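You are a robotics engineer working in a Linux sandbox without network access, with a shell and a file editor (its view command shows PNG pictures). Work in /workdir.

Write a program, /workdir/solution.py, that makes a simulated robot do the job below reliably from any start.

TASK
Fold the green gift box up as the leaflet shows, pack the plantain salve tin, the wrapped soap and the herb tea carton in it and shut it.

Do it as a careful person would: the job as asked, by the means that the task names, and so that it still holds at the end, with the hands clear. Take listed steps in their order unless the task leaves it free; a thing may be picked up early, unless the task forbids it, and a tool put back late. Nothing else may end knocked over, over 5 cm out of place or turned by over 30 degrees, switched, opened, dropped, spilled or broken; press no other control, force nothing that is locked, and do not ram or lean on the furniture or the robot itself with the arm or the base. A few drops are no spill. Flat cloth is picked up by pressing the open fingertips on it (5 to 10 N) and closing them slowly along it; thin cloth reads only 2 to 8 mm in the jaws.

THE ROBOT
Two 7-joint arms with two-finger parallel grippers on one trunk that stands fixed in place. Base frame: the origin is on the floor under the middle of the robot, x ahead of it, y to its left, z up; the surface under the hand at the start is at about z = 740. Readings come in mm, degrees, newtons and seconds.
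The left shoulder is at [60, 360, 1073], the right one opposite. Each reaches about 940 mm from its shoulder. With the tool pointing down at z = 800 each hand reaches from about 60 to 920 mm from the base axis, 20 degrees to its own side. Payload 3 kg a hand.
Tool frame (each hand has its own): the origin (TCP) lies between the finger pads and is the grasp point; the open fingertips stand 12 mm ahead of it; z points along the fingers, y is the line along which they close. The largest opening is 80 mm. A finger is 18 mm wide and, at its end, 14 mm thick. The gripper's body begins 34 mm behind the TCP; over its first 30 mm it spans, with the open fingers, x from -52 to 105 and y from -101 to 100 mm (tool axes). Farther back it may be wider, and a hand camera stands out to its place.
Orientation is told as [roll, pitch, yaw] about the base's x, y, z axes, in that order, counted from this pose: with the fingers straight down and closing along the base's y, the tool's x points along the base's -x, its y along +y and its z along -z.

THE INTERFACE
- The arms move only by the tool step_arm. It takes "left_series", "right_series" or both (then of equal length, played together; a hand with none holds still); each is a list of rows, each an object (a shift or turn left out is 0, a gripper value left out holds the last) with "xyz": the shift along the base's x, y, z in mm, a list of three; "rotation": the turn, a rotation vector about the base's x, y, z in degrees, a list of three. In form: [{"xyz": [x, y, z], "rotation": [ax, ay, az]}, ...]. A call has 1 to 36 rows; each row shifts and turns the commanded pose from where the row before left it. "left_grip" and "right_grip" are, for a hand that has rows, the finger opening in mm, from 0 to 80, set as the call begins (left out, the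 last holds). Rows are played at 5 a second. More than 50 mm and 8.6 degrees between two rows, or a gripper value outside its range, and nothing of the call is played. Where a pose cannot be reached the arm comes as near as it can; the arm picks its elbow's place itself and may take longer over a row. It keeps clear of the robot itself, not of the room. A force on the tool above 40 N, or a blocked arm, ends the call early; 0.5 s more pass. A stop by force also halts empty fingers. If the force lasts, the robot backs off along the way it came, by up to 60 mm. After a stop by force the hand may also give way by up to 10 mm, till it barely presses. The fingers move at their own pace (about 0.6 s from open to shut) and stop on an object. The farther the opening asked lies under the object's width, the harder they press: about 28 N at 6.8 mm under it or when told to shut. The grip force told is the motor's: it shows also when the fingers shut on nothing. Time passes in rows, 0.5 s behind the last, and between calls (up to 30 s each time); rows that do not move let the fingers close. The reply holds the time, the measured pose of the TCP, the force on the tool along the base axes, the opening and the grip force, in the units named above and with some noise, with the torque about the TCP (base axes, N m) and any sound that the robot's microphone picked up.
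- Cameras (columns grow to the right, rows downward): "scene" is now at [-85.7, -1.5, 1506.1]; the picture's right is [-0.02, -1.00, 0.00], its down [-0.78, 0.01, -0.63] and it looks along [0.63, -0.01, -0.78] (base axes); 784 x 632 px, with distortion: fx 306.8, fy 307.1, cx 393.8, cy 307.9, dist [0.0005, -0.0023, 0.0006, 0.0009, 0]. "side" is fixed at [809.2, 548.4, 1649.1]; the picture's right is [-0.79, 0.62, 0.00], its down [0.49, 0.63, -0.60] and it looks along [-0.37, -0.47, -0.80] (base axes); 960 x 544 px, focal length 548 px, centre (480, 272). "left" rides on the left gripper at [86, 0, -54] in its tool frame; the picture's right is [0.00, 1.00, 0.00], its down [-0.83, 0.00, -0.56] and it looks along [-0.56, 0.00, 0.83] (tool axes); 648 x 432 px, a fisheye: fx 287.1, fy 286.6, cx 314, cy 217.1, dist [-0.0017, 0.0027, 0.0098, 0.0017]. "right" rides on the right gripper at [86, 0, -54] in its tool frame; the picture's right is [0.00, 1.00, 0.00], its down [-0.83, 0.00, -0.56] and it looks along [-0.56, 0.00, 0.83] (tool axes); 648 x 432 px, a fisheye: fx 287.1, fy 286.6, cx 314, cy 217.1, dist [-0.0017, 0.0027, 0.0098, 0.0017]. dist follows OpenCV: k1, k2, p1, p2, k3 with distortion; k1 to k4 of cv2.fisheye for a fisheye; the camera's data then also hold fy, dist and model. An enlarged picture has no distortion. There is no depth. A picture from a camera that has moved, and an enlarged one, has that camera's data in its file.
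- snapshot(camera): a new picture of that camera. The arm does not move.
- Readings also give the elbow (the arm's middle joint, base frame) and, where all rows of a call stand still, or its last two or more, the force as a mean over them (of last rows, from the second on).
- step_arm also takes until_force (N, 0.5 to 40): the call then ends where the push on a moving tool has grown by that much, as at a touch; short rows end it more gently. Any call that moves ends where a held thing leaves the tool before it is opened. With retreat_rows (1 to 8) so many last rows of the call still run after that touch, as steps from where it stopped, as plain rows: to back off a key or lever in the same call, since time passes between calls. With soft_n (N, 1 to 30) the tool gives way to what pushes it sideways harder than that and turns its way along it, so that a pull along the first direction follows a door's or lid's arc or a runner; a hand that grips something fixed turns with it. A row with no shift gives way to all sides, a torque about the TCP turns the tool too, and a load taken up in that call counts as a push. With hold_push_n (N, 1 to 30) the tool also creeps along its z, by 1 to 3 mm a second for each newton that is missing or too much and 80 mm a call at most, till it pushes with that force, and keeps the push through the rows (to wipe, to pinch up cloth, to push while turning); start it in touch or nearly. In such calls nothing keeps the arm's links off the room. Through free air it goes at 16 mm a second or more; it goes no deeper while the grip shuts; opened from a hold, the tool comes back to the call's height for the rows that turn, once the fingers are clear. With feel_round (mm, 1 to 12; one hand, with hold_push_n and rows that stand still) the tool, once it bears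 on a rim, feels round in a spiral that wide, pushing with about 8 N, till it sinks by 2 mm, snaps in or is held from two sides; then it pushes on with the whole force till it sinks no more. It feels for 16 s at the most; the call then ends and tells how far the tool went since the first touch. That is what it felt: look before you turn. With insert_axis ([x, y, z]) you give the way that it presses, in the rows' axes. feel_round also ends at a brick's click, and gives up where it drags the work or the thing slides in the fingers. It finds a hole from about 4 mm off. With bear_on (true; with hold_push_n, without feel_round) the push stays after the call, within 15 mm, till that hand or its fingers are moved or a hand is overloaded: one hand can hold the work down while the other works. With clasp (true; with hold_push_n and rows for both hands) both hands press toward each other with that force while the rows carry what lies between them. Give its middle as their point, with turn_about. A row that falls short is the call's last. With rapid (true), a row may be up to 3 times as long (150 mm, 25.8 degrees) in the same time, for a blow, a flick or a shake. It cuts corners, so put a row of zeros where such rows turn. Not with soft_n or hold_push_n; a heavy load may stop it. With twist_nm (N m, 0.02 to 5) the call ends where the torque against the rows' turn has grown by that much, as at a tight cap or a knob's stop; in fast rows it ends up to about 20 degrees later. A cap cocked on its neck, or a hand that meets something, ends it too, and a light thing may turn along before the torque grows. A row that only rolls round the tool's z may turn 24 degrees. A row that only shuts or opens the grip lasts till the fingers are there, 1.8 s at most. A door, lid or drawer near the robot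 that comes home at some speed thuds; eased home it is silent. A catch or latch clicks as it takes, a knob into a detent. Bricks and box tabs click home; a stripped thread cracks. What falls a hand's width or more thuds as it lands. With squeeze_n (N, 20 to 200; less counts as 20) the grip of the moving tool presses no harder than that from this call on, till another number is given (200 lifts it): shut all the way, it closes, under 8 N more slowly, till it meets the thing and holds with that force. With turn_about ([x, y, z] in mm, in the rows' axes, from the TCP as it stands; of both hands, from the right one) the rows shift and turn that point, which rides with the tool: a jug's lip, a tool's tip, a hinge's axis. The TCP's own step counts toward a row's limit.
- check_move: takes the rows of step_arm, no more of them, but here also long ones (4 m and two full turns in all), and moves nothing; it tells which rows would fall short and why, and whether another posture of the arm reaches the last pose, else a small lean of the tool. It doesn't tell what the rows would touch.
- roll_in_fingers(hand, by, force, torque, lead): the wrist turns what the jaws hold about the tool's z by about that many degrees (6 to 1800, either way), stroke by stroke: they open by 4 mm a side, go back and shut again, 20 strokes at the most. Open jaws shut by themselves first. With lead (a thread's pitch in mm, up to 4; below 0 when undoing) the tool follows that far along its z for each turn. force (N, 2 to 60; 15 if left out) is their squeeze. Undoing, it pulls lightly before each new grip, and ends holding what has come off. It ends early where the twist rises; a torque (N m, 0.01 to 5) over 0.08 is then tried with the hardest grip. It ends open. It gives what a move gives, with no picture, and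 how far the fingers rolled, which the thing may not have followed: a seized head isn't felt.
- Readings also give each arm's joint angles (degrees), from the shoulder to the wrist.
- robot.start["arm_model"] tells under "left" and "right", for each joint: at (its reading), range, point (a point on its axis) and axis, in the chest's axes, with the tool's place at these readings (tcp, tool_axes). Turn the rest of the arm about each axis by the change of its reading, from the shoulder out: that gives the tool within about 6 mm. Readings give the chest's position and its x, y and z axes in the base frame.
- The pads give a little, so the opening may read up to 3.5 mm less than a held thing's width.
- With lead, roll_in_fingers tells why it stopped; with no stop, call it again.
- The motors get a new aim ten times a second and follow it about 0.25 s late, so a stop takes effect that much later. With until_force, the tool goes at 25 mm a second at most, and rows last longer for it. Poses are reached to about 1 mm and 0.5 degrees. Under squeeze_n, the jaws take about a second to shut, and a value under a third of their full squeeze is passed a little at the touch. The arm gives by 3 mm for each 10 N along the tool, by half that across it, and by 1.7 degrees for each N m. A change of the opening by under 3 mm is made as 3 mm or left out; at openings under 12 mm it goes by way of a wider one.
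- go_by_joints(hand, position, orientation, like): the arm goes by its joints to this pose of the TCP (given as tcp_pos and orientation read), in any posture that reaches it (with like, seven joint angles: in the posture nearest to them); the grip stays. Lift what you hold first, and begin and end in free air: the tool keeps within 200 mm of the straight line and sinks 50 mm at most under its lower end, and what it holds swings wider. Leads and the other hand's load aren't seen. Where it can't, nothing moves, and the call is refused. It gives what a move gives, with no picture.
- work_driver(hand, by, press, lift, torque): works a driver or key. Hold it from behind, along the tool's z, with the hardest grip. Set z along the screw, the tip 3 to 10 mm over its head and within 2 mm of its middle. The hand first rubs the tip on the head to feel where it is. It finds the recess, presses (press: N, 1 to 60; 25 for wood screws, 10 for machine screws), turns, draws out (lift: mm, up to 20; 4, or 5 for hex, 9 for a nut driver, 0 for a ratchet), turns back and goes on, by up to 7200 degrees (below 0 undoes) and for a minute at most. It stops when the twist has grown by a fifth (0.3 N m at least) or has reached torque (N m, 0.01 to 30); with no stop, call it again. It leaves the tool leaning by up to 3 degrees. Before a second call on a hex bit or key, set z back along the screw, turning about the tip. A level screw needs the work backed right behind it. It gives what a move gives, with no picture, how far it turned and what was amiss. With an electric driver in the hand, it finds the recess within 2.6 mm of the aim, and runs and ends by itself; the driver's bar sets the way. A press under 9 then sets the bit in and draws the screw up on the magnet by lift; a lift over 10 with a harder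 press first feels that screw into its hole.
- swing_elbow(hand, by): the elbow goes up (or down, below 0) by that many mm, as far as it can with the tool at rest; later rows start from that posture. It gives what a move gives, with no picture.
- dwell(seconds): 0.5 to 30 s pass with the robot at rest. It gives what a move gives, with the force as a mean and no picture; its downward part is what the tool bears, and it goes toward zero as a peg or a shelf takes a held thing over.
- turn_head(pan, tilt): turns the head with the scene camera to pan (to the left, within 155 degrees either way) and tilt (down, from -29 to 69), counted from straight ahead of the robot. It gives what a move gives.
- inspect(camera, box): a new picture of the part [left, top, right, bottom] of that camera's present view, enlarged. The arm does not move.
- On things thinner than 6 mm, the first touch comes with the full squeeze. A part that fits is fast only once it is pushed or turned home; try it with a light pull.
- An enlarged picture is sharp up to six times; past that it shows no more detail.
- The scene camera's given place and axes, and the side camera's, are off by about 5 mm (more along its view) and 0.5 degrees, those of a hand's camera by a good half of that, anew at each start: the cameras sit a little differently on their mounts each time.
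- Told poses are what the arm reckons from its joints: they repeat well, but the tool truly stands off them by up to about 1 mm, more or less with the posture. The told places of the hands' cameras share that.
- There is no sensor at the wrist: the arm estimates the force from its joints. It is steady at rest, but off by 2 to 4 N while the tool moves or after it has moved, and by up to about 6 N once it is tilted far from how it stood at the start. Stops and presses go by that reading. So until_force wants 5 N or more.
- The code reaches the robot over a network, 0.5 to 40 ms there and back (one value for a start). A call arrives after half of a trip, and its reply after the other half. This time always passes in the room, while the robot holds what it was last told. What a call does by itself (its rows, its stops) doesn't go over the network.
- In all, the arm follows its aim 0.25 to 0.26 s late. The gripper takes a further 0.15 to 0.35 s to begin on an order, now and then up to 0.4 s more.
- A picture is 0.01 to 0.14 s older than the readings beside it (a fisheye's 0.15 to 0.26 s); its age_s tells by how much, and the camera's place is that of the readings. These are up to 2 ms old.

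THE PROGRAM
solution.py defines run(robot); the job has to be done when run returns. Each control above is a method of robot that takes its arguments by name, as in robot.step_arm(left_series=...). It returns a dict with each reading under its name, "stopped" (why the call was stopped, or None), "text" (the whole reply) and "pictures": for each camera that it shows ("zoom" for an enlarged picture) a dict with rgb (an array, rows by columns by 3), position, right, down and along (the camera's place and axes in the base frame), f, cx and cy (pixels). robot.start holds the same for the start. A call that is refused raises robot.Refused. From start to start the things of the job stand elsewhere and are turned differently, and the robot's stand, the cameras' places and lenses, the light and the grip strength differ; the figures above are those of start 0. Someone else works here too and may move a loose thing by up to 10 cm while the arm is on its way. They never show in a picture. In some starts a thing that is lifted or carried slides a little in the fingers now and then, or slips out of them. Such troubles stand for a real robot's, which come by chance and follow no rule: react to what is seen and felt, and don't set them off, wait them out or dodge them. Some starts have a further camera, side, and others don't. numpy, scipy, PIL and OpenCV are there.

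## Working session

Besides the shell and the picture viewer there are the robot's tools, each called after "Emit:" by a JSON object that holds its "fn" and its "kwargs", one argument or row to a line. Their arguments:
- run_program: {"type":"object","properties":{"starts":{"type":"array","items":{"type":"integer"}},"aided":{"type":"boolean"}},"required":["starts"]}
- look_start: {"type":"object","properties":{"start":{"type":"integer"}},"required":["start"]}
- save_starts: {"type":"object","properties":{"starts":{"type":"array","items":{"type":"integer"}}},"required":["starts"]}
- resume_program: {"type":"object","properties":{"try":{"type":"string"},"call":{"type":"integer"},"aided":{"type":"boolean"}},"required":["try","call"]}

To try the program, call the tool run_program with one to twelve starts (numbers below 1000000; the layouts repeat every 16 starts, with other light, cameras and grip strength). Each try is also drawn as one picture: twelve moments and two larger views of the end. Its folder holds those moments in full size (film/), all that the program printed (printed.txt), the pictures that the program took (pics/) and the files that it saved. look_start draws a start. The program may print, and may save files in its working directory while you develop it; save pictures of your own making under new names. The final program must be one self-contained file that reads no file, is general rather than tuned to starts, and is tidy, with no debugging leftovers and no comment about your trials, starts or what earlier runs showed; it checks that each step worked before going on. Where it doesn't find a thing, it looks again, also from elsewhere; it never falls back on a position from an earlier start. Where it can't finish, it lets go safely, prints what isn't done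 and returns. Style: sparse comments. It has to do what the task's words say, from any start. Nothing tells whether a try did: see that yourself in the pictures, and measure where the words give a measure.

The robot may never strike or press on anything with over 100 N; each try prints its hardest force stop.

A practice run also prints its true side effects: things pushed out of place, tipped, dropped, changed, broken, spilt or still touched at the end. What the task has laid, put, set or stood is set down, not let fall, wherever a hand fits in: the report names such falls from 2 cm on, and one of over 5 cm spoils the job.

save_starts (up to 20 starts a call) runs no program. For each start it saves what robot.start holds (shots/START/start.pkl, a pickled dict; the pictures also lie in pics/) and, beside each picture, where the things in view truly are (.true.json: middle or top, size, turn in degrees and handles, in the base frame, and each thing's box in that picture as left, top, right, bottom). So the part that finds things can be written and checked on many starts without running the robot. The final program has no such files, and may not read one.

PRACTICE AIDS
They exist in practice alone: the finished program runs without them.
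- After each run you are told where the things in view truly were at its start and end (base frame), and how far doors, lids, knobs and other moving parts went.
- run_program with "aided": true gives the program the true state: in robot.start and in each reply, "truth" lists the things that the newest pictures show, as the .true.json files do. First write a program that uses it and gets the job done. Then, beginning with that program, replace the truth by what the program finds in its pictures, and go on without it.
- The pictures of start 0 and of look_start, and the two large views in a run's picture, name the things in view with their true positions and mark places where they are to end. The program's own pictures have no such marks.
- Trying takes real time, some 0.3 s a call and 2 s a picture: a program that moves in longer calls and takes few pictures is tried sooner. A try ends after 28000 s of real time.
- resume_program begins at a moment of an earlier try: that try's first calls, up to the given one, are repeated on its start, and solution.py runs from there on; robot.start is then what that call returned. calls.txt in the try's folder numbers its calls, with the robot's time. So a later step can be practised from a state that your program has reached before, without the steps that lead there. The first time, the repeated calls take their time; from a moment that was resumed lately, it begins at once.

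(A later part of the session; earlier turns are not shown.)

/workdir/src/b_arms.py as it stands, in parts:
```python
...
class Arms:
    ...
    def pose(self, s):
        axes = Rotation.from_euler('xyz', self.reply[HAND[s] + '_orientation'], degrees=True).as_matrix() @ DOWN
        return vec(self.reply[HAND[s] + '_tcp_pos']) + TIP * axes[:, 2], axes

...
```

Emit:
{"fn": "run_program", "kwargs": {
  "starts": [2,11,0,1,4,5],
  "aided": true
}}

```text
start 2: the program ran to its end; ended at 940 s after 564 calls; force stops 2, the hardest at 40 N; side effects: none; picture: runs/067_start2/film.png
truly, at the start (base frame, mm): green gift box middle [501.0, 62.0, 741.0], turned -70.0 degrees; plantain salve tin middle [428.0, 348.0, 749.0], turned 88.0 degrees; green gift box inside top [505.0, 63.0, 743.0], turned -70.0 degrees; wrapped soap middle [782.0, 353.0, 749.0], turned -129.0 degrees; herb tea carton middle [710.0, -170.0, 749.0], turned 58.0 degrees; green gift box right inner wall middle [564.0, -112.0, 741.0], turned to 0.0 degrees (shut 90.0, open 0.0); green gift box right wall top middle [553.0, -82.0, 741.0], turned to 0.0 degrees (shut 90.0, open 0.0); green gift box right back ear middle [614.0, -17.0, 741.0], turned to 0.0 degrees (shut 90.0, open 0.0); green gift box right outer wall middle [543.0, -53.0, 741.0], turned to -0.0 degrees (shut 90.0, open 0.0); green gift box right lid wing middle [687.0, 21.0, 741.0], turned to 0.0 degrees (shut 90.0, open 0.0); green gift box right front ear middle [465.0, -71.0, 741.0], turned to -0.0 degrees (shut 90.0, open 0.0); gift box leaflet middle [889.0, 34.0, 873.0], turned -92.0 degrees; green gift box back wall middle [577.0, 90.0, 741.0], turned to -0.0 degrees (shut 90.0, open 0.0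); green gift box left lid wing middle [617.0, 214.0, 741.0], turned to 0.0 degrees (shut 90.0, open 0.0); green gift box lid middle [652.0, 117.0, 741.0], turned to -0.0 degrees (shut 90.0, open 0.0); green gift box left back ear middle [537.0, 195.0, 741.0], turned to 0.0 degrees (shut 90.0, open 0.0)
truly, at the end (base frame, mm): green gift box middle [434.0, 55.0, 742.0], turned -90.0 degrees; plantain salve tin middle [436.0, 55.0, 752.0], turned 85.0 degrees; green gift box inside top [438.0, 55.0, 743.0], turned -90.0 degrees; wrapped soap middle [433.0, 108.0, 752.0], turned 177.0 degrees; herb tea carton middle [430.0, 3.0, 752.0], turned 2.0 degrees; green gift box left wall top middle [435.0, 145.0, 798.0], turned to 94.9 degrees (shut 90.0, open 0.0); green gift box left outer wall middle [435.0, 148.0, 770.0], turned to 89.6 degrees (shut 90.0, open 0.0); green gift box left back ear middle [464.0, 145.0, 768.0], turned to 89.5 degrees (shut 90.0, open 0.0); green gift box left lid wing middle [435.0, 137.0, 776.0], turned to 89.6 degrees (shut 90.0, open 0.0); green gift box left inner wall middle [435.0, 141.0, 770.0], turned to 85.3 degrees (shut 90.0, open 0.0); green gift box left front ear middle [405.0, 145.0, 769.0], turned to 89.4 degrees (shut 90.0, open 0.0); green gift box lid middle [435.0, 55.0, 796.0], turned to 91.3 degrees (shut 90.0, open 0.0); green gift box back wall middle [486.0, 54.0, 770.0], turned to 91.3 degrees (shut 90.0, open 0.0); green gift box right wall top middle [434.0, -36.0, 798.0], turned to 93.7 degrees (shut 90.0, open 0.0); green gift box tuck flap middle [384.0, 55.0, 769.0], turned to 88.3 degrees (shut 90.0, open 0.0); green gift box front wall middle [381.0, 55.0, 770.0], turned to 89.2 degrees (shut 90.0, open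 0.0)
truly, parts that move: green gift box right inner wall turns from 90 (shut) to 0 (open) degrees: 0 at the start, 0 to 112.2 on the way, 85.4 at the end; green gift box right wall top turns from 90 (shut) to 0 (open) degrees: 0 at the start, 0 to 95 on the way, 93.7 at the end; green gift box right back ear turns from 90 (shut) to 0 (open) degrees: 0 at the start, -18.1 to 134.8 on the way, 89.4 at the end; green gift box right outer wall turns from 90 (shut) to 0 (open) degrees: -0 at the start, -0 to 90.4 on the way, 89.6 at the end; green gift box right lid wing turns from 90 (shut) to 0 (open) degrees: 0 at the start, 0 to 154.3 on the way, 90.8 at the end; green gift box right front ear turns from 90 (shut) to 0 (open) degrees: -0 at the start, -10 to 130.8 on the way, 89.5 at the end; green gift box back wall turns from 90 (shut) to 0 (open) degrees: -0 at the start, -0 to 144.2 on the way, 91.3 at the end; green gift box left lid wing turns from 90 (shut) to 0 (open) degrees: 0 at the start, 0 to 152.9 on the way, 89.6 at the end

start 11: the program ran to its end; ended at 1174 s after 686 calls; force stops 25, the hardest at 104 N; side effects: none; picture: runs/067_start11/film.png
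truly, at the start (base frame, mm): green gift box middle [458.0, -167.0, 741.0], turned 46.0 degrees; plantain salve tin middle [545.0, 318.0, 749.0], turned 81.0 degrees; green gift box inside top [455.0, -164.0, 743.0], turned 46.0 degrees; wrapped soap middle [504.0, 183.0, 749.0], turned -126.0 degrees; herb tea carton middle [500.0, -400.0, 749.0], turned 24.0 degrees; green gift box left front ear middle [436.0, -303.0, 741.0], turned to -0.0 degrees (shut 90.0, open 0.0); green gift box front wall middle [515.0, -223.0, 741.0], turned to -0.0 degrees (shut 90.0, open 0.0); green gift box right inner wall middle [587.0, -34.0, 741.0], turned to 0.0 degrees (shut 90.0, open 0.0); green gift box left outer wall middle [372.0, -254.0, 741.0], turned to -0.0 degrees (shut 90.0, open 0.0); green gift box right wall top middle [565.0, -57.0, 741.0], turned to 0.0 degrees (shut 90.0, open 0.0); green gift box right back ear middle [480.0, -30.0, 741.0], turned to 0.0 degrees (shut 90.0, open 0.0); green gift box left wall top middle [350.0, -277.0, 741.0], turned to 0.0 degrees (shut 90.0, open 0.0); green gift box right lid wing middle [414.0, 19.0, 741.0], turned to 0.0 degrees (shut 90.0, open 0.0); green gift box right front ear middle [593.0, -142.0, 741.0], turned to -0.0 degrees (shut 90.0, open 0.0); green gift box left inner wall middle [328.0, -299.0, 741.0], turned to 0.0 degrees (shut 90.0, open 0.0); green gift box right outer wall middle [543.0, -80.0, 741.0], turned to -0.0 degrees (shut 90.0, open 0.0)
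truly, at the end (base frame, mm): green gift box middle [405.0, -2.0, 741.0], turned -96.0 degrees; plantain salve tin middle [418.0, -20.0, 752.0], turned 74.0 degrees; green gift box inside top [409.0, -3.0, 743.0], turned -96.0 degrees; wrapped soap middle [420.0, 31.0, 752.0], turned 170.0 degrees; herb tea carton middle [402.0, -66.0, 752.0], turned -6.0 degrees; green gift box left wall top middle [418.0, 123.0, 792.0], turned to 42.7 degrees (shut 90.0, open 0.0); green gift box right lid wing middle [416.0, -85.0, 844.0], turned to 91.7 degrees (shut 90.0, open 0.0); green gift box left lid wing middle [434.0, 79.0, 844.0], turned to 85.2 degrees (shut 90.0, open 0.0); green gift box left inner wall middle [415.0, 95.0, 798.0], turned to 76.6 degrees (shut 90.0, open 0.0); green gift box right wall top middle [395.0, -92.0, 798.0], turned to 92.0 degrees (shut 90.0, open 0.0); green gift box left outer wall middle [417.0, 107.0, 765.0], turned to 54.9 degrees (shut 90.0, open 0.0); green gift box right back ear middle [424.0, -95.0, 769.0], turned to 89.5 degrees (shut 90.0, open 0.0); green gift box right outer wall middle [395.0, -95.0, 770.0], turned to 89.5 degrees (shut 90.0, open 0.0); green gift box left back ear middle [444.0, 85.0, 769.0], turned to 86.8 degrees (shut 90.0, open 0.0); green gift box right inner wall middle [395.0, -88.0, 770.0], turned to 87.2 degrees (shut 90.0, open 0.0); green gift box left front ear middle [386.0, 91.0, 768.0], turned to 87.4 degrees (shut 90.0, open 0.0)
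truly, parts that move: green gift box left front ear turns from 90 (shut) to 0 (open) degrees: -0 at the start, -11.9 to 138.6 on the way, 87.4 at the end; green gift box front wall turns from 90 (shut) to 0 (open) degrees: -0 at the start, -0 to 140.4 on the way, 91 at the end; green gift box right inner wall turns from 90 (shut) to 0 (open) degrees: 0 at the start, 0 to 110.5 on the way, 87.2 at the end; green gift box left outer wall turns from 90 (shut) to 0 (open) degrees: -0 at the start, -0.4 to 90.4 on the way, 54.9 at the end; green gift box right wall top turns from 90 (shut) to 0 (open) degrees: 0 at the start, 0 to 95.1 on the way, 92 at the end; green gift box right back ear turns from 90 (shut) to 0 (open) degrees: 0 at the start, -32.2 to 132.6 on the way, 89.5 at the end; green gift box left wall top turns from 90 (shut) to 0 (open) degrees: 0 at the start, -0.1 to 99.4 on the way, 42.7 at the end; green gift box right lid wing turns from 90 (shut) to 0 (open) degrees: 0 at the start, 0 to 155.5 on the way, 91.7 at the end
shut_lid does not leave the card folded ['shut:1223', 'crease:1163']

start 0: the program ran to its end; ended at 933 s after 520 calls; force stops 2, the hardest at 40 N; side effects: none; picture: runs/067_start0/film.png
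truly, at the start (base frame, mm): green gift box middle [545.0, -32.0, 741.0], turned -144.0 degrees; plantain salve tin middle [485.0, 407.0, 749.0], turned -113.0 degrees; green gift box inside top [547.0, -35.0, 743.0], turned -144.0 degrees; wrapped soap middle [626.0, 228.0, 749.0], turned -72.0 degrees; herb tea carton middle [502.0, -347.0, 749.0], turned -119.0 degrees; green gift box tuck flap middle [685.0, -223.0, 741.0], turned to -0.0 degrees (shut 90.0, open 0.0); green gift box lid middle [640.0, -162.0, 741.0], turned to -0.0 degrees (shut 90.0, open 0.0); green gift box right lid wing middle [557.0, -223.0, 741.0], turned to 0.0 degrees (shut 90.0, open 0.0); green gift box left lid wing middle [723.0, -101.0, 741.0], turned to 0.0 degrees (shut 90.0, open 0.0); green gift box back wall middle [593.0, -98.0, 741.0], turned to -0.0 degrees (shut 90.0, open 0.0); green gift box right back ear middle [501.0, -163.0, 741.0], turned to 0.0 degrees (shut 90.0, open 0.0); green gift box left back ear middle [683.0, -30.0, 741.0], turned to 0.0 degrees (shut 90.0, open 0.0); green gift box right outer wall middle [447.0, -104.0, 741.0], turned to -0.0 degrees (shut 90.0, open 0.0); green gift box left front ear middle [589.0, 99.0, 741.0], turned to -0.0 degrees (shut 90.0, open 0.0); green gift box left outer wall middle [644.0, 40.0, 741.0], turned to -0.0 degrees (shut 90.0, open 0.0); green gift box right wall top middle [421.0, -123.0, 741.0], turned to 0.0 degrees (shut 90.0, open 0.0)
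truly, at the end (base frame, mm): green gift box middle [439.0, -1.0, 742.0], turned -90.0 degrees; plantain salve tin middle [438.0, 0.0, 752.0], turned -116.0 degrees; green gift box inside top [443.0, -1.0, 743.0], turned -90.0 degrees; wrapped soap middle [438.0, 52.0, 752.0], turned -2.0 degrees; herb tea carton middle [436.0, -55.0, 753.0], turned -177.0 degrees; green gift box right wall top middle [440.0, -91.0, 798.0], turned to 94.0 degrees (shut 90.0, open 0.0); green gift box left wall top middle [439.0, 90.0, 798.0], turned to 95.0 degrees (shut 90.0, open 0.0); green gift box right outer wall middle [440.0, -94.0, 770.0], turned to 89.5 degrees (shut 90.0, open 0.0); green gift box left outer wall middle [439.0, 93.0, 770.0], turned to 89.6 degrees (shut 90.0, open 0.0); green gift box right back ear middle [468.0, -91.0, 768.0], turned to 89.5 degrees (shut 90.0, open 0.0); green gift box left back ear middle [468.0, 90.0, 768.0], turned to 89.5 degrees (shut 90.0, open 0.0); green gift box right inner wall middle [440.0, -87.0, 770.0], turned to 85.2 degrees (shut 90.0, open 0.0); green gift box right lid wing middle [440.0, -83.0, 775.0], turned to 88.9 degrees (shut 90.0, open 0.0); green gift box left inner wall middle [439.0, 86.0, 770.0], turned to 85.2 degrees (shut 90.0, open 0.0); green gift box left lid wing middle [440.0, 82.0, 776.0], turned to 88.3 degrees (shut 90.0, open 0.0); green gift box right front ear middle [410.0, -91.0, 769.0], turned to 89.4 degrees (shut 90.0, open 0.0)
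truly, parts that move: green gift box tuck flap turns from 90 (shut) to 0 (open) degrees: -0 at the start, -0 to 106.5 on the way, 88.3 at the end; green gift box lid turns from 90 (shut) to 0 (open) degrees: -0 at the start, -0.6 to 91.3 on the way, 91.3 at the end; green gift box right lid wing turns from 90 (shut) to 0 (open) degrees: 0 at the start, 0 to 151.1 on the way, 88.9 at the end; green gift box left lid wing turns from 90 (shut) to 0 (open) degrees: 0 at the start, 0 to 151.6 on the way, 88.3 at the end; green gift box back wall turns from 90 (shut) to 0 (open) degrees: -0 at the start, -1.3 to 148.8 on the way, 91.3 at the end; green gift box right back ear turns from 90 (shut) to 0 (open) degrees: 0 at the start, -30.2 to 140.6 on the way, 89.5 at the end; green gift box left back ear turns from 90 (shut) to 0 (open) degrees: 0 at the start, -30.2 to 139.3 on the way, 89.5 at the end; green gift box right outer wall turns from 90 (shut) to 0 (open) degrees: -0 at the start, -0 to 90.4 on the way, 89.5 at the end

start 1: the program ran to its end; ended at 932 s after 547 calls; force stops 1, the hardest at 40 N; side effects: none; picture: runs/067_start1/film.png
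truly, at the start (base frame, mm): green gift box middle [547.0, 6.0, 741.0], turned -105.0 degrees; plantain salve tin middle [741.0, 162.0, 749.0], turned -49.0 degrees; green gift box inside top [551.0, 4.0, 743.0], turned -105.0 degrees; wrapped soap middle [513.0, 235.0, 749.0], turned -78.0 degrees; herb tea carton middle [658.0, -290.0, 749.0], turned 67.0 degrees; green gift box left inner wall middle [596.0, 184.0, 741.0], turned to 0.0 degrees (shut 90.0, open 0.0); green gift box left wall top middle [587.0, 154.0, 741.0], turned to 0.0 degrees (shut 90.0, open 0.0); green gift box right lid wing middle [675.0, -136.0, 741.0], turned to 0.0 degrees (shut 90.0, open 0.0); green gift box right back ear middle [594.0, -124.0, 741.0], turned to 0.0 degrees (shut 90.0, open 0.0); green gift box left outer wall middle [579.0, 123.0, 741.0], turned to -0.0 degrees (shut 90.0, open 0.0); green gift box left back ear middle [653.0, 93.0, 741.0], turned to 0.0 degrees (shut 90.0, open 0.0); green gift box right inner wall middle [498.0, -173.0, 741.0], turned to 0.0 degrees (shut 90.0, open 0.0); green gift box right wall top middle [506.0, -143.0, 741.0], turned to 0.0 degrees (shut 90.0, open 0.0); green gift box right outer wall middle [514.0, -112.0, 741.0], turned to -0.0 degrees (shut 90.0, open 0.0); green gift box left front ear middle [500.0, 135.0, 741.0], turned to -0.0 degrees (shut 90.0, open 0.0); green gift box left lid wing middle [729.0, 62.0, 741.0], turned to 0.0 degrees (shut 90.0, open 0.0)
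truly, at the end (base frame, mm): green gift box middle [441.0, -3.0, 742.0], turned -95.0 degrees; plantain salve tin middle [442.0, -2.0, 752.0], turned -51.0 degrees; green gift box inside top [445.0, -4.0, 743.0], turned -95.0 degrees; wrapped soap middle [443.0, 50.0, 752.0], turned -8.0 degrees; herb tea carton middle [433.0, -55.0, 753.0], turned -3.0 degrees; green gift box right wall top middle [432.0, -93.0, 798.0], turned to 94.9 degrees (shut 90.0, open 0.0); green gift box left wall top middle [449.0, 87.0, 798.0], turned to 95.0 degrees (shut 90.0, open 0.0); green gift box right back ear middle [461.0, -96.0, 768.0], turned to 89.5 degrees (shut 90.0, open 0.0); green gift box right outer wall middle [432.0, -96.0, 770.0], turned to 89.6 degrees (shut 90.0, open 0.0); green gift box left outer wall middle [449.0, 90.0, 770.0], turned to 89.6 degrees (shut 90.0, open 0.0); green gift box right lid wing middle [434.0, -86.0, 775.0], turned to 88.0 degrees (shut 90.0, open 0.0); green gift box right inner wall middle [433.0, -90.0, 770.0], turned to 85.3 degrees (shut 90.0, open 0.0); green gift box left front ear middle [419.0, 89.0, 769.0], turned to 89.4 degrees (shut 90.0, open 0.0); green gift box left back ear middle [478.0, 84.0, 768.0], turned to 89.5 degrees (shut 90.0, open 0.0); green gift box left inner wall middle [449.0, 83.0, 770.0], turned to 85.2 degrees (shut 90.0, open 0.0); green gift box left lid wing middle [449.0, 79.0, 776.0], turned to 89.1 degrees (shut 90.0, open 0.0)
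truly, parts that move: green gift box left inner wall turns from 90 (shut) to 0 (open) degrees: 0 at the start, 0 to 99.6 on the way, 85.2 at the end; green gift box left wall top turns from 90 (shut) to 0 (open) degrees: 0 at the start, -0.1 to 99.6 on the way, 95 at the end; green gift box right lid wing turns from 90 (shut) to 0 (open) degrees: 0 at the start, -0.6 to 151.3 on the way, 88 at the end; green gift box right back ear turns from 90 (shut) to 0 (open) degrees: 0 at the start, -28.4 to 133.8 on the way, 89.5 at the end; green gift box left outer wall turns from 90 (shut) to 0 (open) degrees: -0 at the start, -0 to 90.4 on the way, 89.6 at the end; green gift box left back ear turns from 90 (shut) to 0 (open) degrees: 0 at the start, -28.4 to 139.7 on the way, 89.5 at the end; green gift box right inner wall turns from 90 (shut) to 0 (open) degrees: 0 at the start, 0 to 109.8 on the way, 85.3 at the end; green gift box right wall top turns from 90 (shut) to 0 (open) degrees: 0 at the start, 0 to 95.1 on the way, 94.9 at the end

start 4: the program ran to its end; ended at 966 s after 564 calls; force stops 4, the hardest at 45 N; side effects: none; picture: runs/067_start4/film.png
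truly, at the start (base frame, mm): green gift box middle [523.0, -91.0, 741.0], turned 156.0 degrees; plantain salve tin middle [463.0, 211.0, 749.0], turned -179.0 degrees; green gift box inside top [522.0, -94.0, 743.0], turned 156.0 degrees; wrapped soap middle [519.0, 110.0, 749.0], turned 121.0 degrees; herb tea carton middle [640.0, -494.0, 749.0], turned -4.0 degrees; green gift box left lid wing middle [553.0, -279.0, 741.0], turned to 0.0 degrees (shut 90.0, open 0.0); green gift box left back ear middle [595.0, -209.0, 741.0], turned to 0.0 degrees (shut 90.0, open 0.0); green gift box lid middle [459.0, -238.0, 741.0], turned to -0.0 degrees (shut 90.0, open 0.0); green gift box tuck flap middle [429.0, -307.0, 741.0], turned to -0.0 degrees (shut 90.0, open 0.0); green gift box back wall middle [491.0, -165.0, 741.0], turned to -0.0 degrees (shut 90.0, open 0.0); green gift box left outer wall middle [635.0, -140.0, 741.0], turned to -0.0 degrees (shut 90.0, open 0.0); green gift box left wall top middle [664.0, -153.0, 741.0], turned to 0.0 degrees (shut 90.0, open 0.0); green gift box left inner wall middle [693.0, -165.0, 741.0], turned to 0.0 degrees (shut 90.0, open 0.0); green gift box right front ear middle [452.0, 28.0, 741.0], turned to -0.0 degrees (shut 90.0, open 0.0); green gift box front wall middle [556.0, -17.0, 741.0], turned to 0.0 degrees (shut 90.0, open 0.0); green gift box right lid wing middle [365.0, -197.0, 741.0], turned to 0.0 degrees (shut 90.0, open 0.0)
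truly, at the end (base frame, mm): green gift box middle [445.0, -10.0, 742.0], turned -99.0 degrees; plantain salve tin middle [445.0, -8.0, 752.0], turned -180.0 degrees; green gift box inside top [449.0, -10.0, 743.0], turned -99.0 degrees; wrapped soap middle [451.0, 42.0, 752.0], turned 169.0 degrees; herb tea carton middle [435.0, -60.0, 753.0], turned -6.0 degrees; green gift box right wall top middle [431.0, -99.0, 798.0], turned to 93.9 degrees (shut 90.0, open 0.0); green gift box right back ear middle [460.0, -103.0, 768.0], turned to 89.5 degrees (shut 90.0, open 0.0); green gift box right outer wall middle [431.0, -102.0, 770.0], turned to 89.5 degrees (shut 90.0, open 0.0); green gift box left wall top middle [459.0, 79.0, 798.0], turned to 95.0 degrees (shut 90.0, open 0.0); green gift box right lid wing middle [433.0, -91.0, 775.0], turned to 88.9 degrees (shut 90.0, open 0.0); green gift box right inner wall middle [432.0, -95.0, 770.0], turned to 85.4 degrees (shut 90.0, open 0.0); green gift box right front ear middle [402.0, -94.0, 769.0], turned to 89.4 degrees (shut 90.0, open 0.0); green gift box left outer wall middle [459.0, 83.0, 770.0], turned to 89.6 degrees (shut 90.0, open 0.0); green gift box left front ear middle [429.0, 84.0, 769.0], turned to 89.4 degrees (shut 90.0, open 0.0); green gift box left inner wall middle [458.0, 76.0, 770.0], turned to 85.3 degrees (shut 90.0, open 0.0); green gift box left lid wing middle [458.0, 72.0, 776.0], turned to 89.1 degrees (shut 90.0, open 0.0)
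truly, parts that move: green gift box left lid wing turns from 90 (shut) to 0 (open) degrees: 0 at the start, -0.3 to 150.7 on the way, 89.1 at the end; green gift box left back ear turns from 90 (shut) to 0 (open) degrees: 0 at the start, -28 to 139 on the way, 89.5 at the end; green gift box lid turns from 90 (shut) to 0 (open) degrees: -0 at the start, -0 to 91.3 on the way, 91.3 at the end; green gift box tuck flap turns from 90 (shut) to 0 (open) degrees: -0 at the start, -0 to 114.2 on the way, 88.3 at the end; green gift box back wall turns from 90 (shut) to 0 (open) degrees: -0 at the start, -0.1 to 148.2 on the way, 91.3 at the end; green gift box left outer wall turns from 90 (shut) to 0 (open) degrees: -0 at the start, -0.1 to 90.3 on the way, 89.6 at the end; green gift box left wall top turns from 90 (shut) to 0 (open) degrees: 0 at the start, -0.1 to 99.3 on the way, 95 at the end; green gift box left inner wall turns from 90 (shut) to 0 (open) degrees: 0 at the start, 0 to 107.5 on the way, 85.3 at the end

start 5: the program ran to its end; ended at 1022 s after 603 calls; force stops 11, the hardest at 112 N; side effects: none; picture: runs/067_start5/film.png
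truly, at the start (base frame, mm): green gift box middle [497.0, 36.0, 741.0], turned -107.0 degrees; plantain salve tin middle [661.0, 233.0, 749.0], turned 105.0 degrees; green gift box inside top [501.0, 35.0, 743.0], turned -107.0 degrees; wrapped soap middle [765.0, 247.0, 749.0], turned -108.0 degrees; herb tea carton middle [661.0, -198.0, 749.0], turned 42.0 degrees; green gift box right lid wing middle [622.0, -109.0, 741.0], turned to 0.0 degrees (shut 90.0, open 0.0); green gift box right back ear middle [541.0, -95.0, 741.0], turned to 0.0 degrees (shut 90.0, open 0.0); green gift box left inner wall middle [551.0, 213.0, 741.0], turned to 0.0 degrees (shut 90.0, open 0.0); green gift box right inner wall middle [444.0, -141.0, 741.0], turned to 0.0 degrees (shut 90.0, open 0.0); green gift box left wall top middle [542.0, 184.0, 741.0], turned to 0.0 degrees (shut 90.0, open 0.0); green gift box right wall top middle [453.0, -111.0, 741.0], turned to 0.0 degrees (shut 90.0, open 0.0); green gift box right outer wall middle [462.0, -81.0, 741.0], turned to -0.0 degrees (shut 90.0, open 0.0); green gift box left outer wall middle [533.0, 153.0, 741.0], turned to -0.0 degrees (shut 90.0, open 0.0); green gift box left back ear middle [606.0, 121.0, 741.0], turned to 0.0 degrees (shut 90.0, open 0.0); green gift box lid middle [651.0, -10.0, 741.0], turned to -0.0 degrees (shut 90.0, open 0.0); green gift box tuck flap middle [723.0, -32.0, 741.0], turned to -0.0 degrees (shut 90.0, open 0.0)
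truly, at the end (base frame, mm): green gift box middle [455.0, 26.0, 741.0], turned -87.0 degrees; plantain salve tin middle [456.0, 28.0, 752.0], turned 105.0 degrees; green gift box inside top [459.0, 26.0, 743.0], turned -87.0 degrees; wrapped soap middle [452.0, 80.0, 752.0], turned 1.0 degrees; herb tea carton middle [458.0, -27.0, 752.0], turned 6.0 degrees; green gift box left wall top middle [451.0, 116.0, 798.0], turned to 94.1 degrees (shut 90.0, open 0.0); green gift box left outer wall middle [451.0, 119.0, 770.0], turned to 89.5 degrees (shut 90.0, open 0.0); green gift box left back ear middle [480.0, 117.0, 768.0], turned to 89.5 degrees (shut 90.0, open 0.0); green gift box left lid wing middle [452.0, 108.0, 776.0], turned to 89.1 degrees (shut 90.0, open 0.0); green gift box left inner wall middle [451.0, 112.0, 770.0], turned to 85.1 degrees (shut 90.0, open 0.0); green gift box left front ear middle [421.0, 114.0, 769.0], turned to 89.4 degrees (shut 90.0, open 0.0); green gift box right wall top middle [460.0, -65.0, 798.0], turned to 93.9 degrees (shut 90.0, open 0.0); green gift box right outer wall middle [460.0, -68.0, 770.0], turned to 89.5 degrees (shut 90.0, open 0.0); green gift box right back ear middle [489.0, -63.0, 768.0], turned to 89.5 degrees (shut 90.0, open 0.0); green gift box right front ear middle [430.0, -66.0, 769.0], turned to 89.4 degrees (shut 90.0, open 0.0); green gift box right inner wall middle [460.0, -61.0, 770.0], turned to 85.3 degrees (shut 90.0, open 0.0)
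truly, parts that move: green gift box right lid wing turns from 90 (shut) to 0 (open) degrees: 0 at the start, 0 to 149.6 on the way, 88.9 at the end; green gift box right back ear turns from 90 (shut) to 0 (open) degrees: 0 at the start, -31.3 to 139.5 on the way, 89.5 at the end; green gift box left inner wall turns from 90 (shut) to 0 (open) degrees: 0 at the start, 0 to 105.8 on the way, 85.1 at the end; green gift box right inner wall turns from 90 (shut) to 0 (open) degrees: 0 at the start, 0 to 109.4 on the way, 85.3 at the end; green gift box left wall top turns from 90 (shut) to 0 (open) degrees: 0 at the start, 0 to 99.5 on the way, 94.1 at the end; green gift box right wall top turns from 90 (shut) to 0 (open) degrees: 0 at the start, 0 to 96.9 on the way, 93.9 at the end; green gift box right outer wall turns from 90 (shut) to 0 (open) degrees: -0 at the start, -0 to 90.3 on the way, 89.5 at the end; green gift box left outer wall turns from 90 (shut) to 0 (open) degrees: -0 at the start, -0.9 to 90.4 on the way, 89.5 at the end
shut_lid does not leave the card folded ['shut:1223', 'crease:1163']
```

```bash
cd /workdir && cat > e.sh <<'E'
#!/bin/bash
# e.sh RUN t0 t1 [regex] [width]: compact log
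for d in /workdir/runs/$1*; do echo == $(basename $d); cat $d/log.txt | sed -E "s/  */ /g; s/\[ /[/g; s/array//g; s/stopped in //; s/the force on the tool passed its limit at/LIMIT/; s/ \(the readings are.*//; s/; the commanded pose.*//; s/'attempt:[0-9]*', //; s/ soap\[.*tin\[.*//; s/the force on the tool changed by as much as was asked/touch/" | awk -v a=${2:-0} -v b=${3:-9999} '/^\[[0-9]/{t=substr($1,2)+0} t>=a&&t<=b' | grep -E "${4:-.}" | cut -c1-${5:-190}; done
E
chmod +x e.sh; ./e.sh 067 0 1000 'LIMIT|^[a-z]|reach' 130 | head -60
```

```text
== 067_start0
[56.5] ! ['slide_blank:714'] row 22 (right hand): LIMIT 40 N (the readin
[623.3] ! ['roll_side:907', 'bear:290'] row 1 (left hand): LIMIT 40 N (the readings
== 067_start1
[103.6] ! ['slide_blank:714'] row 17 (right hand): LIMIT 40 N (the readin
stow: a move was cut short: row 1 (left hand): the held thing left the tool
== 067_start11
[73.3] ! ['slide_blank:714'] row 30 (right hand): LIMIT 40 N (the readin
[696.8] ! ['stow:1132', 'nudge:1124'] row 1 (left hand): LIMIT 40 N (the readings
[919.3] ! ['shut_lid:992'] row 19 (right hand): LIMIT 44 N (the readin
[923.7] ! ['shut_lid:992'] row 10 (right hand): LIMIT 43 N (the readin
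[928.2] ! ['shut_lid:992'] row 9 (right hand): LIMIT 48 N (the reading
[933.1] ! ['shut_lid:992'] row 9 (right hand): LIMIT 43 N (the reading
shut_lid: a move was cut short: row 9 (right hand): LIMIT 43 N
[993.2] ! ['shut_lid:992'] row 21 (right hand): LIMIT 42 N (the readin
[998.5] ! ['shut_lid:992'] row 14 (right hand): LIMIT 48 N (the readin
== 067_start2
[136.0] ! ['front_wall:1184', 'fold_front:728'] row 7 (left hand): LIMIT 40 N (the readings
[416.4] ! ['raise_side:871'] row 6 (left hand): LIMIT 40 N (the readings
stow: a move was cut short: row 4 (left hand): touch
== 067_start4
set_aside: the tin is not in the fingers
[121.0] ! ['slide_blank:714'] row 3 (right hand): LIMIT 40 N (the reading
[542.1] ! ['roll_side:907', 'bear:290'] row 1 (right hand): LIMIT 40 N (the reading
[543.4] ! ['roll_side:907', 'bear:290'] row 4 (right hand): LIMIT 45 N (the reading
[545.1] ! ['roll_side:907', 'bear:290'] row 5 (right hand): LIMIT 45 N (the reading
== 067_start5
[103.8] ! ['slide_blank:714'] row 6 (left hand): LIMIT 40 N (the readings
[495.0] ! ['roll_side:907', 'bear:290'] row 3 (right hand): LIMIT 40 N (the reading
[961.7] ! ['shut_lid:989'] row 11 (right hand): LIMIT 112 N (the readi
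[965.1] ! ['shut_lid:989'] row 4 (right hand): LIMIT 53 N (the reading
[968.5] ! ['shut_lid:989'] row 4 (right hand): LIMIT 53 N (the reading
[971.9] ! ['shut_lid:989'] row 4 (right hand): LIMIT 48 N (the reading
shut_lid: a move was cut short: row 4 (right hand): LIMIT 48 N
[999.8] ! ['shut_lid:989'] row 11 (right hand): LIMIT 71 N (the readin
```

```bash
cd /workdir && wc -l src/*.py solution.py
```

```text
# notes
Box frame: X long side (right +), Y toward lid, origin base centre, truth yaw -90 = lid away from robot. card ~3 thick, hinge z~741.4
hinges: front/back Y=+-52.4 (57 high); ears X=+-90 (46 long); outer X=+-93.2; top 150.2; inner 157.1 (56 long + tabs)
lid hinge Y=109.5; wings X=+-82; tuck hinge Y=211 (50 long). inside 142x78 at Y+4
tin d53x18, soap 70x44x18 (purple), carton 76x42x19 (yellow). leaflet 420 wide behind the blank
leaflet order: front+back walls, ears, outer walls, roll inner walls (tabs click), wings+tuck, lid
gripper = Franka hand; camera cube at tool x +75..105; black box at x -30..-52, z -45..-88
dev: lib.py + exp.py -> ./mk.sh lib.py exp.py -> solution.py ; mont.py out cols w files
   139 src/a_model.py
   158 src/b_arms.py
   281 src/c_sight.py
   119 src/d_bench.py
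   301 src/e_fold.py
   139 src/f_pack.py
    86 src/g_job.py
   116 src/y_dev.py
  1345 solution.py
  2684 total
```

```bash
cd /workdir && cat src/a_model.py src/b_arms.py
```

```text
"""Folds a roll-end gift box from its flat blank, packs three things in it and shuts it.

Box axes: X along the front wall, Y toward the lid, Z up, origin on the table under the middle of the floor.
Lengths are in mm, angles in degrees.
"""
from functools import cached_property

import cv2
import numpy as np
from scipy.optimize import least_squares
from scipy.spatial.transform import Rotation

TABLE_Z = 740.0
CARD = 3.0
AXES = {'x': (1, 0, 0), 'y': (0, 1, 0), 'z': (0, 0, 1)}
HAND = {-1: 'left', 1: 'right'}


def vec(*v):
    return np.hstack(v).astype(float)


def unit(v):
    return v / np.linalg.norm(v, axis=-1, keepdims=True)


def sin(a):
    return np.sin(np.radians(a))


def cos(a):
    return np.cos(np.radians(a))


def wrap(a, period=360):
    return (a + period / 2) % period - period / 2


def rot(axis, a):
    x, y, z = AXES[axis] if isinstance(axis, str) else axis
    k = np.array([[0, -z, y], [z, 0, -x], [-y, x, 0]], float)
    return np.eye(3) + sin(a) * k + (1 - cos(a)) * k @ k


def mirrored(half):
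    return half + [(-x, y) for x, y in half[::-1]]


def make_panels():
    """name: (parent, point on the crease, axis of the fold, outline in the flat blank)"""
    notch = [(10.5 * cos(a), -108.6 + 10.5 * sin(a)) for a in (75, 45, 20, 0)]
    corner = [(55.5 + 22 * cos(a), 239 + 22 * sin(a)) for a in (0, 22.5, 45, 67.5, 90)]
    ear = [(90, 55.5), (133.5, 55.5), (138, 59.6), (138, 90.9), (113.2, 105.5), (90, 107)]
    inner = [(157.1, 49.4), (211, 46.4), (211, 37), (214, 35), (214, 19), (211, 17)]
    wing = [(82, 112), (92, 114), (102, 119), (112, 128), (122, 141), (130, 154.5), (130, 187), (82, 204)]
    panels = {
        'floor': (None, (0, 0), (0, 0), mirrored([(90, -52.4), (93.2, -52.4), (93.2, 52.4), (90, 52.4)])),
        'front': ('floor', (0, -52.4), (-1, 0), mirrored(notch + [(90, -108.6), (90, -52.4)])),
        'back': ('floor', (0, 52.4), (1, 0), mirrored([(90, 52.4), (90, 109.5), (82, 109.5)])),
        'lid': ('back', (0, 109.5), (1, 0), mirrored([(82, 109.5), (82, 211)])),
        'tuck': ('lid', (0, 211), (1, 0), mirrored([(77.5, 211)] + corner)),
    }
    for s in HAND:
        def side(points, t=1):
            return [(s * x, t * y) for x, y in points]
        panels['front ear', s] = ('front', (90 * s, 0), (0, -s), side(ear, -1))
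        panels['back ear', s] = ('back', (90 * s, 0), (0, -s), side(ear))
        panels['wing', s] = ('lid', (82 * s, 0), (0, -s), side(wing))
        panels['outer', s] = ('floor', (93.2 * s, 0), (0, -s),
                              side([(93.2, -53.5), (150.2, -53.5), (150.2, 53.5), (93.2, 53.5)]))
        panels['top', s] = (('outer', s), (150.2 * s, 0), (0, -s),
                            side([(150.2, -49.7), (157.1, -49.4), (157.1, 49.4), (150.2, 49.7)]))
        panels['inner', s] = (('top', s), (157.1 * s, 0), (0, -s), side(inner) + side(inner[::-1], -1))
    return panels


PANELS = make_panels()
MIDDLE = vec(0, 40, 0)  # of the flat blank


class Box:
    """Where the box stands and how far each crease is folded."""

    def __init__(self, x, y, yaw, folds=None):
        self.x, self.y, self.yaw = x, y, yaw
        self.folds = dict(folds or dict.fromkeys(PANELS, 0.0))

    def but(self, folds):
        return Box(self.x, self.y, self.yaw, {**self.folds, **folds})

    def values(self, names):
        return vec(self.x, self.y, self.yaw, *(self.folds[name] for name in names))

    def with_values(self, values, names):
        return Box(*values[:3], {**self.folds, **dict(zip(names, values[3:]))})

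    @property
    def axes(self):
        return rot('z', self.yaw)

    def world(self, p):
        return np.asarray(p, float) @ self.axes.T + (self.x, self.y, TABLE_Z)

    def local(self, p):
        return (np.asarray(p, float) - (self.x, self.y, TABLE_Z)) @ self.axes

    @cached_property
    def frames(self):
        """For each panel, the turn and shift from the flat blank to box axes."""
        out = {None: (np.eye(3), np.zeros(3))}
        for name, (parent, point, axis, _) in PANELS.items():
            turn, shift = out[parent]
            fold, hinge = rot((*axis, 0), self.folds[name]), vec(*point, CARD / 2)
            out[name] = turn @ fold, shift + turn @ (hinge - fold @ hinge)
        return out

    def on(self, name, x, y, z=0.0):
        """A point of the flat blank, carried along by its panel, in box axes; z = 0 is the outer face."""
        turn, shift = self.frames[name]
        return turn @ vec(x, y, z) + shift


    def normal(self, name):
        """Points from a panel's outer face to its inner one."""
        return self.frames[name][0][:, 2]

    def placed(self):
        """The turns and shifts of all panels from the flat blank to the base frame."""
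        turns, shifts = zip(*(self.frames[name] for name in PANELS))
        return self.axes @ np.array(turns), self.world(shifts)

    def carry(self, panels, flat):
        turns, shifts = self.placed()
        return np.einsum('nij,nj->ni', turns[panels], flat) + shifts[panels]

    def faces(self, eye):
        """For each panel, the z of the face that is turned to the eye."""
        turns, shifts = self.placed()
        return CARD * (((eye - shifts) * turns[:, :, 2]).sum(axis=1) > 0)

TIP = 12.0  # from the TCP to the fingertips
DOWN = np.diag([-1.0, 1.0, -1.0])


class Trouble(Exception):
    """A step did not work out."""


def stance(spin=0, right=0, front=0):
    """A hand's axes in box axes. Unspun it closes along X with its camera in front; it leans right and to the front."""
    return rot('x', front) @ rot('y', right) @ rot('z', 90 + spin) @ DOWN


def from_side(s, lean):
    """Reaching in from side s, closing along Y, camera on top."""
    return stance(-90 * s, lean * s)


def camera_out(s, lean=0):
    """Upright on side s, closing along Y, camera away from the box."""
    return stance(90 * s, lean * s)


class Arms:
    """Moves the fingertips through poses, each a point and a matrix of tool axes in the base frame."""

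    def __init__(self, robot):
        self.robot, self.reply = robot, robot.start
        self.aim = {s: self.pose(s) for s in HAND}
        self.bearing, self.clicks = {}, 0

    def pose(self, s):
        axes = Rotation.from_euler('xyz', self.reply[HAND[s] + '_orientation'], degrees=True).as_matrix() @ DOWN
        return vec(self.reply[HAND[s] + '_tcp_pos']) + TIP * axes[:, 2], axes

    def force(self, s):
        return vec(self.reply[HAND[s] + '_ft_force'])

    def opening(self, s):
        return self.reply[HAND[s] + '_grip_width']

    def grips(self, s):
        return self.opening(s) > 1.5 and self.reply[HAND[s] + '_finger_force'] > 8

    def wait(self, seconds):
        self.reply = self.robot.dwell(seconds=seconds)

    @staticmethod
    def split(s, axes):
        """Lean (a rotation vector) and spin, the spin within the range of that hand's wrist."""
        lean = Rotation.align_vectors([axes[:, 2]], [(0, 0, -1)])[0]
        flat = lean.as_matrix().T @ axes @ DOWN
        return vec(*lean.as_rotvec(degrees=True), wrap(np.degrees(np.arctan2(flat[1, 0], flat[0, 0])) - 50 * s) + 50 * s)

    @staticmethod
    def uncramped(s, point, axes):
        """Moves an upright pose in free air ahead if it is nearer to the shoulder than the elbow can bend."""
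        if point[2] < TABLE_Z + 125 or axes[2, 2] > -cos(20):
            return point, axes
        return vec(max(point[0], np.interp(-s * point[1], (100, 250), (330, 420))), point[1:]), axes

    def between(self, s, a, b, n):
        u, v = self.split(s, a[1]), self.split(s, b[1])
        for t in np.arange(1, n + 1) / n:
            w = u + t * (v - u)
            yield a[0] + t * (b[0] - a[0]), Rotation.from_rotvec(w[:3], degrees=True).as_matrix() @ rot('z', w[3]) @ DOWN

    def plan(self, ways, step):
        """Cuts the ways into rows, equally many for both hands."""
        tracks = {s: [self.aim[s]] for s in ways}
        for i in range(max(map(len, ways.values()))):
            legs = {s: (tracks[s][-1], self.uncramped(s, *way[min(i, len(way) - 1)])) for s, way in ways.items()}
            n = max(max(np.linalg.norm(b[0] - a[0]) / step, np.linalg.norm(self.split(s, b[1]) - self.split(s, a[1])) / 6.5)
                    for s, (a, b) in legs.items())
            for s, (a, b) in legs.items():
                tracks[s] += self.between(s, a, b, max(1, int(np.ceil(n - 1e-6))))
        return tracks

    def play(self, tracks, grip, options):
        """Plays one call's worth of rows. Returns why it stopped, if it did."""
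        call = {HAND[s] + '_grip': float(width) for s, width in grip.items()}
        for s, track in tracks.items():
            call[HAND[s] + '_series'] = [{'xyz': (q - p - TIP * (b - a)[:, 2]).tolist(),
                                          'rotation': Rotation.from_matrix(b @ a.T).as_rotvec(degrees=True).tolist()}
                                         for (p, a), (q, b) in zip(track, track[1:])]
        self.reply = self.robot.step_arm(**call, **options)
        stopped, text = self.reply['stopped'], self.reply['text']
        self.clicks += sum(line.count('click') for line in text.splitlines() if 'heard' in line)
        short = [s for s in tracks if HAND[s] + ' hand out of reach' in text]
        for s, track in tracks.items():
            self.aim[s] = self.pose(s) if stopped or s in short else track[-1]
        if any(np.linalg.norm(self.aim[s][0] - tracks[s][-1][0]) > 10 for s in short):
            return stopped or 'out of reach'
        return stopped

    def move(self, ways, step=40, grip=None, carrying=False, **options):
        """ways: for each hand a list of poses, passed in step with the other's. Returns why it stopped, if it did.

        Fingers that bear on the card can chatter and trip the force stop; it then goes on more slowly.
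        """
        tracks, grip, jolts = self.plan(ways, step), grip or {}, 0
        self.bearing = {s: force for s, force in self.bearing.items() if s not in ways}
        while min(map(len, tracks.values())) > 1:
            part = {s: track[:37] for s, track in tracks.items()}
            stopped = self.play(part, grip, options)
            if not stopped:
                tracks = {s: track[36:] for s, track in tracks.items()}
                continue
            if 'passed its limit' in stopped and jolts < 3:
                jolts, step = jolts + 1, min(step, 8)
            elif carrying or 'left the tool' not in stopped:
                return stopped
            self.bear_again()
            reached = np.argmin(sum(np.linalg.norm([p - self.aim[s][0] for p, _ in part[s][:-1]], axis=1) for s in ways))
            tracks = self.plan({s: track[reached + 1:] for s, track in tracks.items()}, step)
        return None

    def bear_again(self):
        """A stop makes a holding hand give way."""
        for s, force in list(self.bearing.items()):
            aim = self.aim[s]
            self.wait(0.5)
            self.bear(s, force)
            self.aim[s] = aim

    def go(self, ways, step=40, grip=None, **options):
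        stopped = self.move(ways, step, grip, **options)
        if stopped:
            raise Trouble(f'a move was cut short: {stopped}')

    def swing(self, s, pose, like):
        """Goes by the joints, into the posture nearest to like (given for the right arm)."""
        point, axes = pose
        self.reply = self.robot.go_by_joints(
            hand=HAND[s], position=(point - TIP * axes[:, 2]).tolist(), like=(vec(like) * (s, 1, s, 1, s, 1, s)).tolist(),
            orientation=Rotation.from_matrix(axes @ DOWN).as_euler('xyz', degrees=True).tolist())
        self.aim[s] = self.pose(s) if self.reply['stopped'] else pose

    def set_grip(self, s, width, rows=5, **options):
        self.go({s: [self.aim[s]] * rows}, grip={s: width}, **options)

    def shifted(self, s, *shift):
        return self.aim[s][0] + vec(*shift), self.aim[s][1]

    def bear(self, s, force):
        """Leaves the hand pressing down with this force."""
        for _ in range(8):
            missing = force - self.force(s)[2]
            if missing > 2.5:
                self.go({s: [self.shifted(s, 0, 0, -missing / 3)]}, 2.5)
        self.bearing[s] = force

    def lift_off(self, s, height):
        sunk = self.pose(s)[0][2] - self.aim[s][0][2]
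        self.go({s: [self.shifted(s, 0, 0, dz) for dz in (*np.linspace(1, sunk + 3, 5), sunk + height, sunk + height)]})
        if np.linalg.norm(self.pose(s)[0] - self.aim[s][0]) > 3:
            self.aim[s] = self.pose(s)
```

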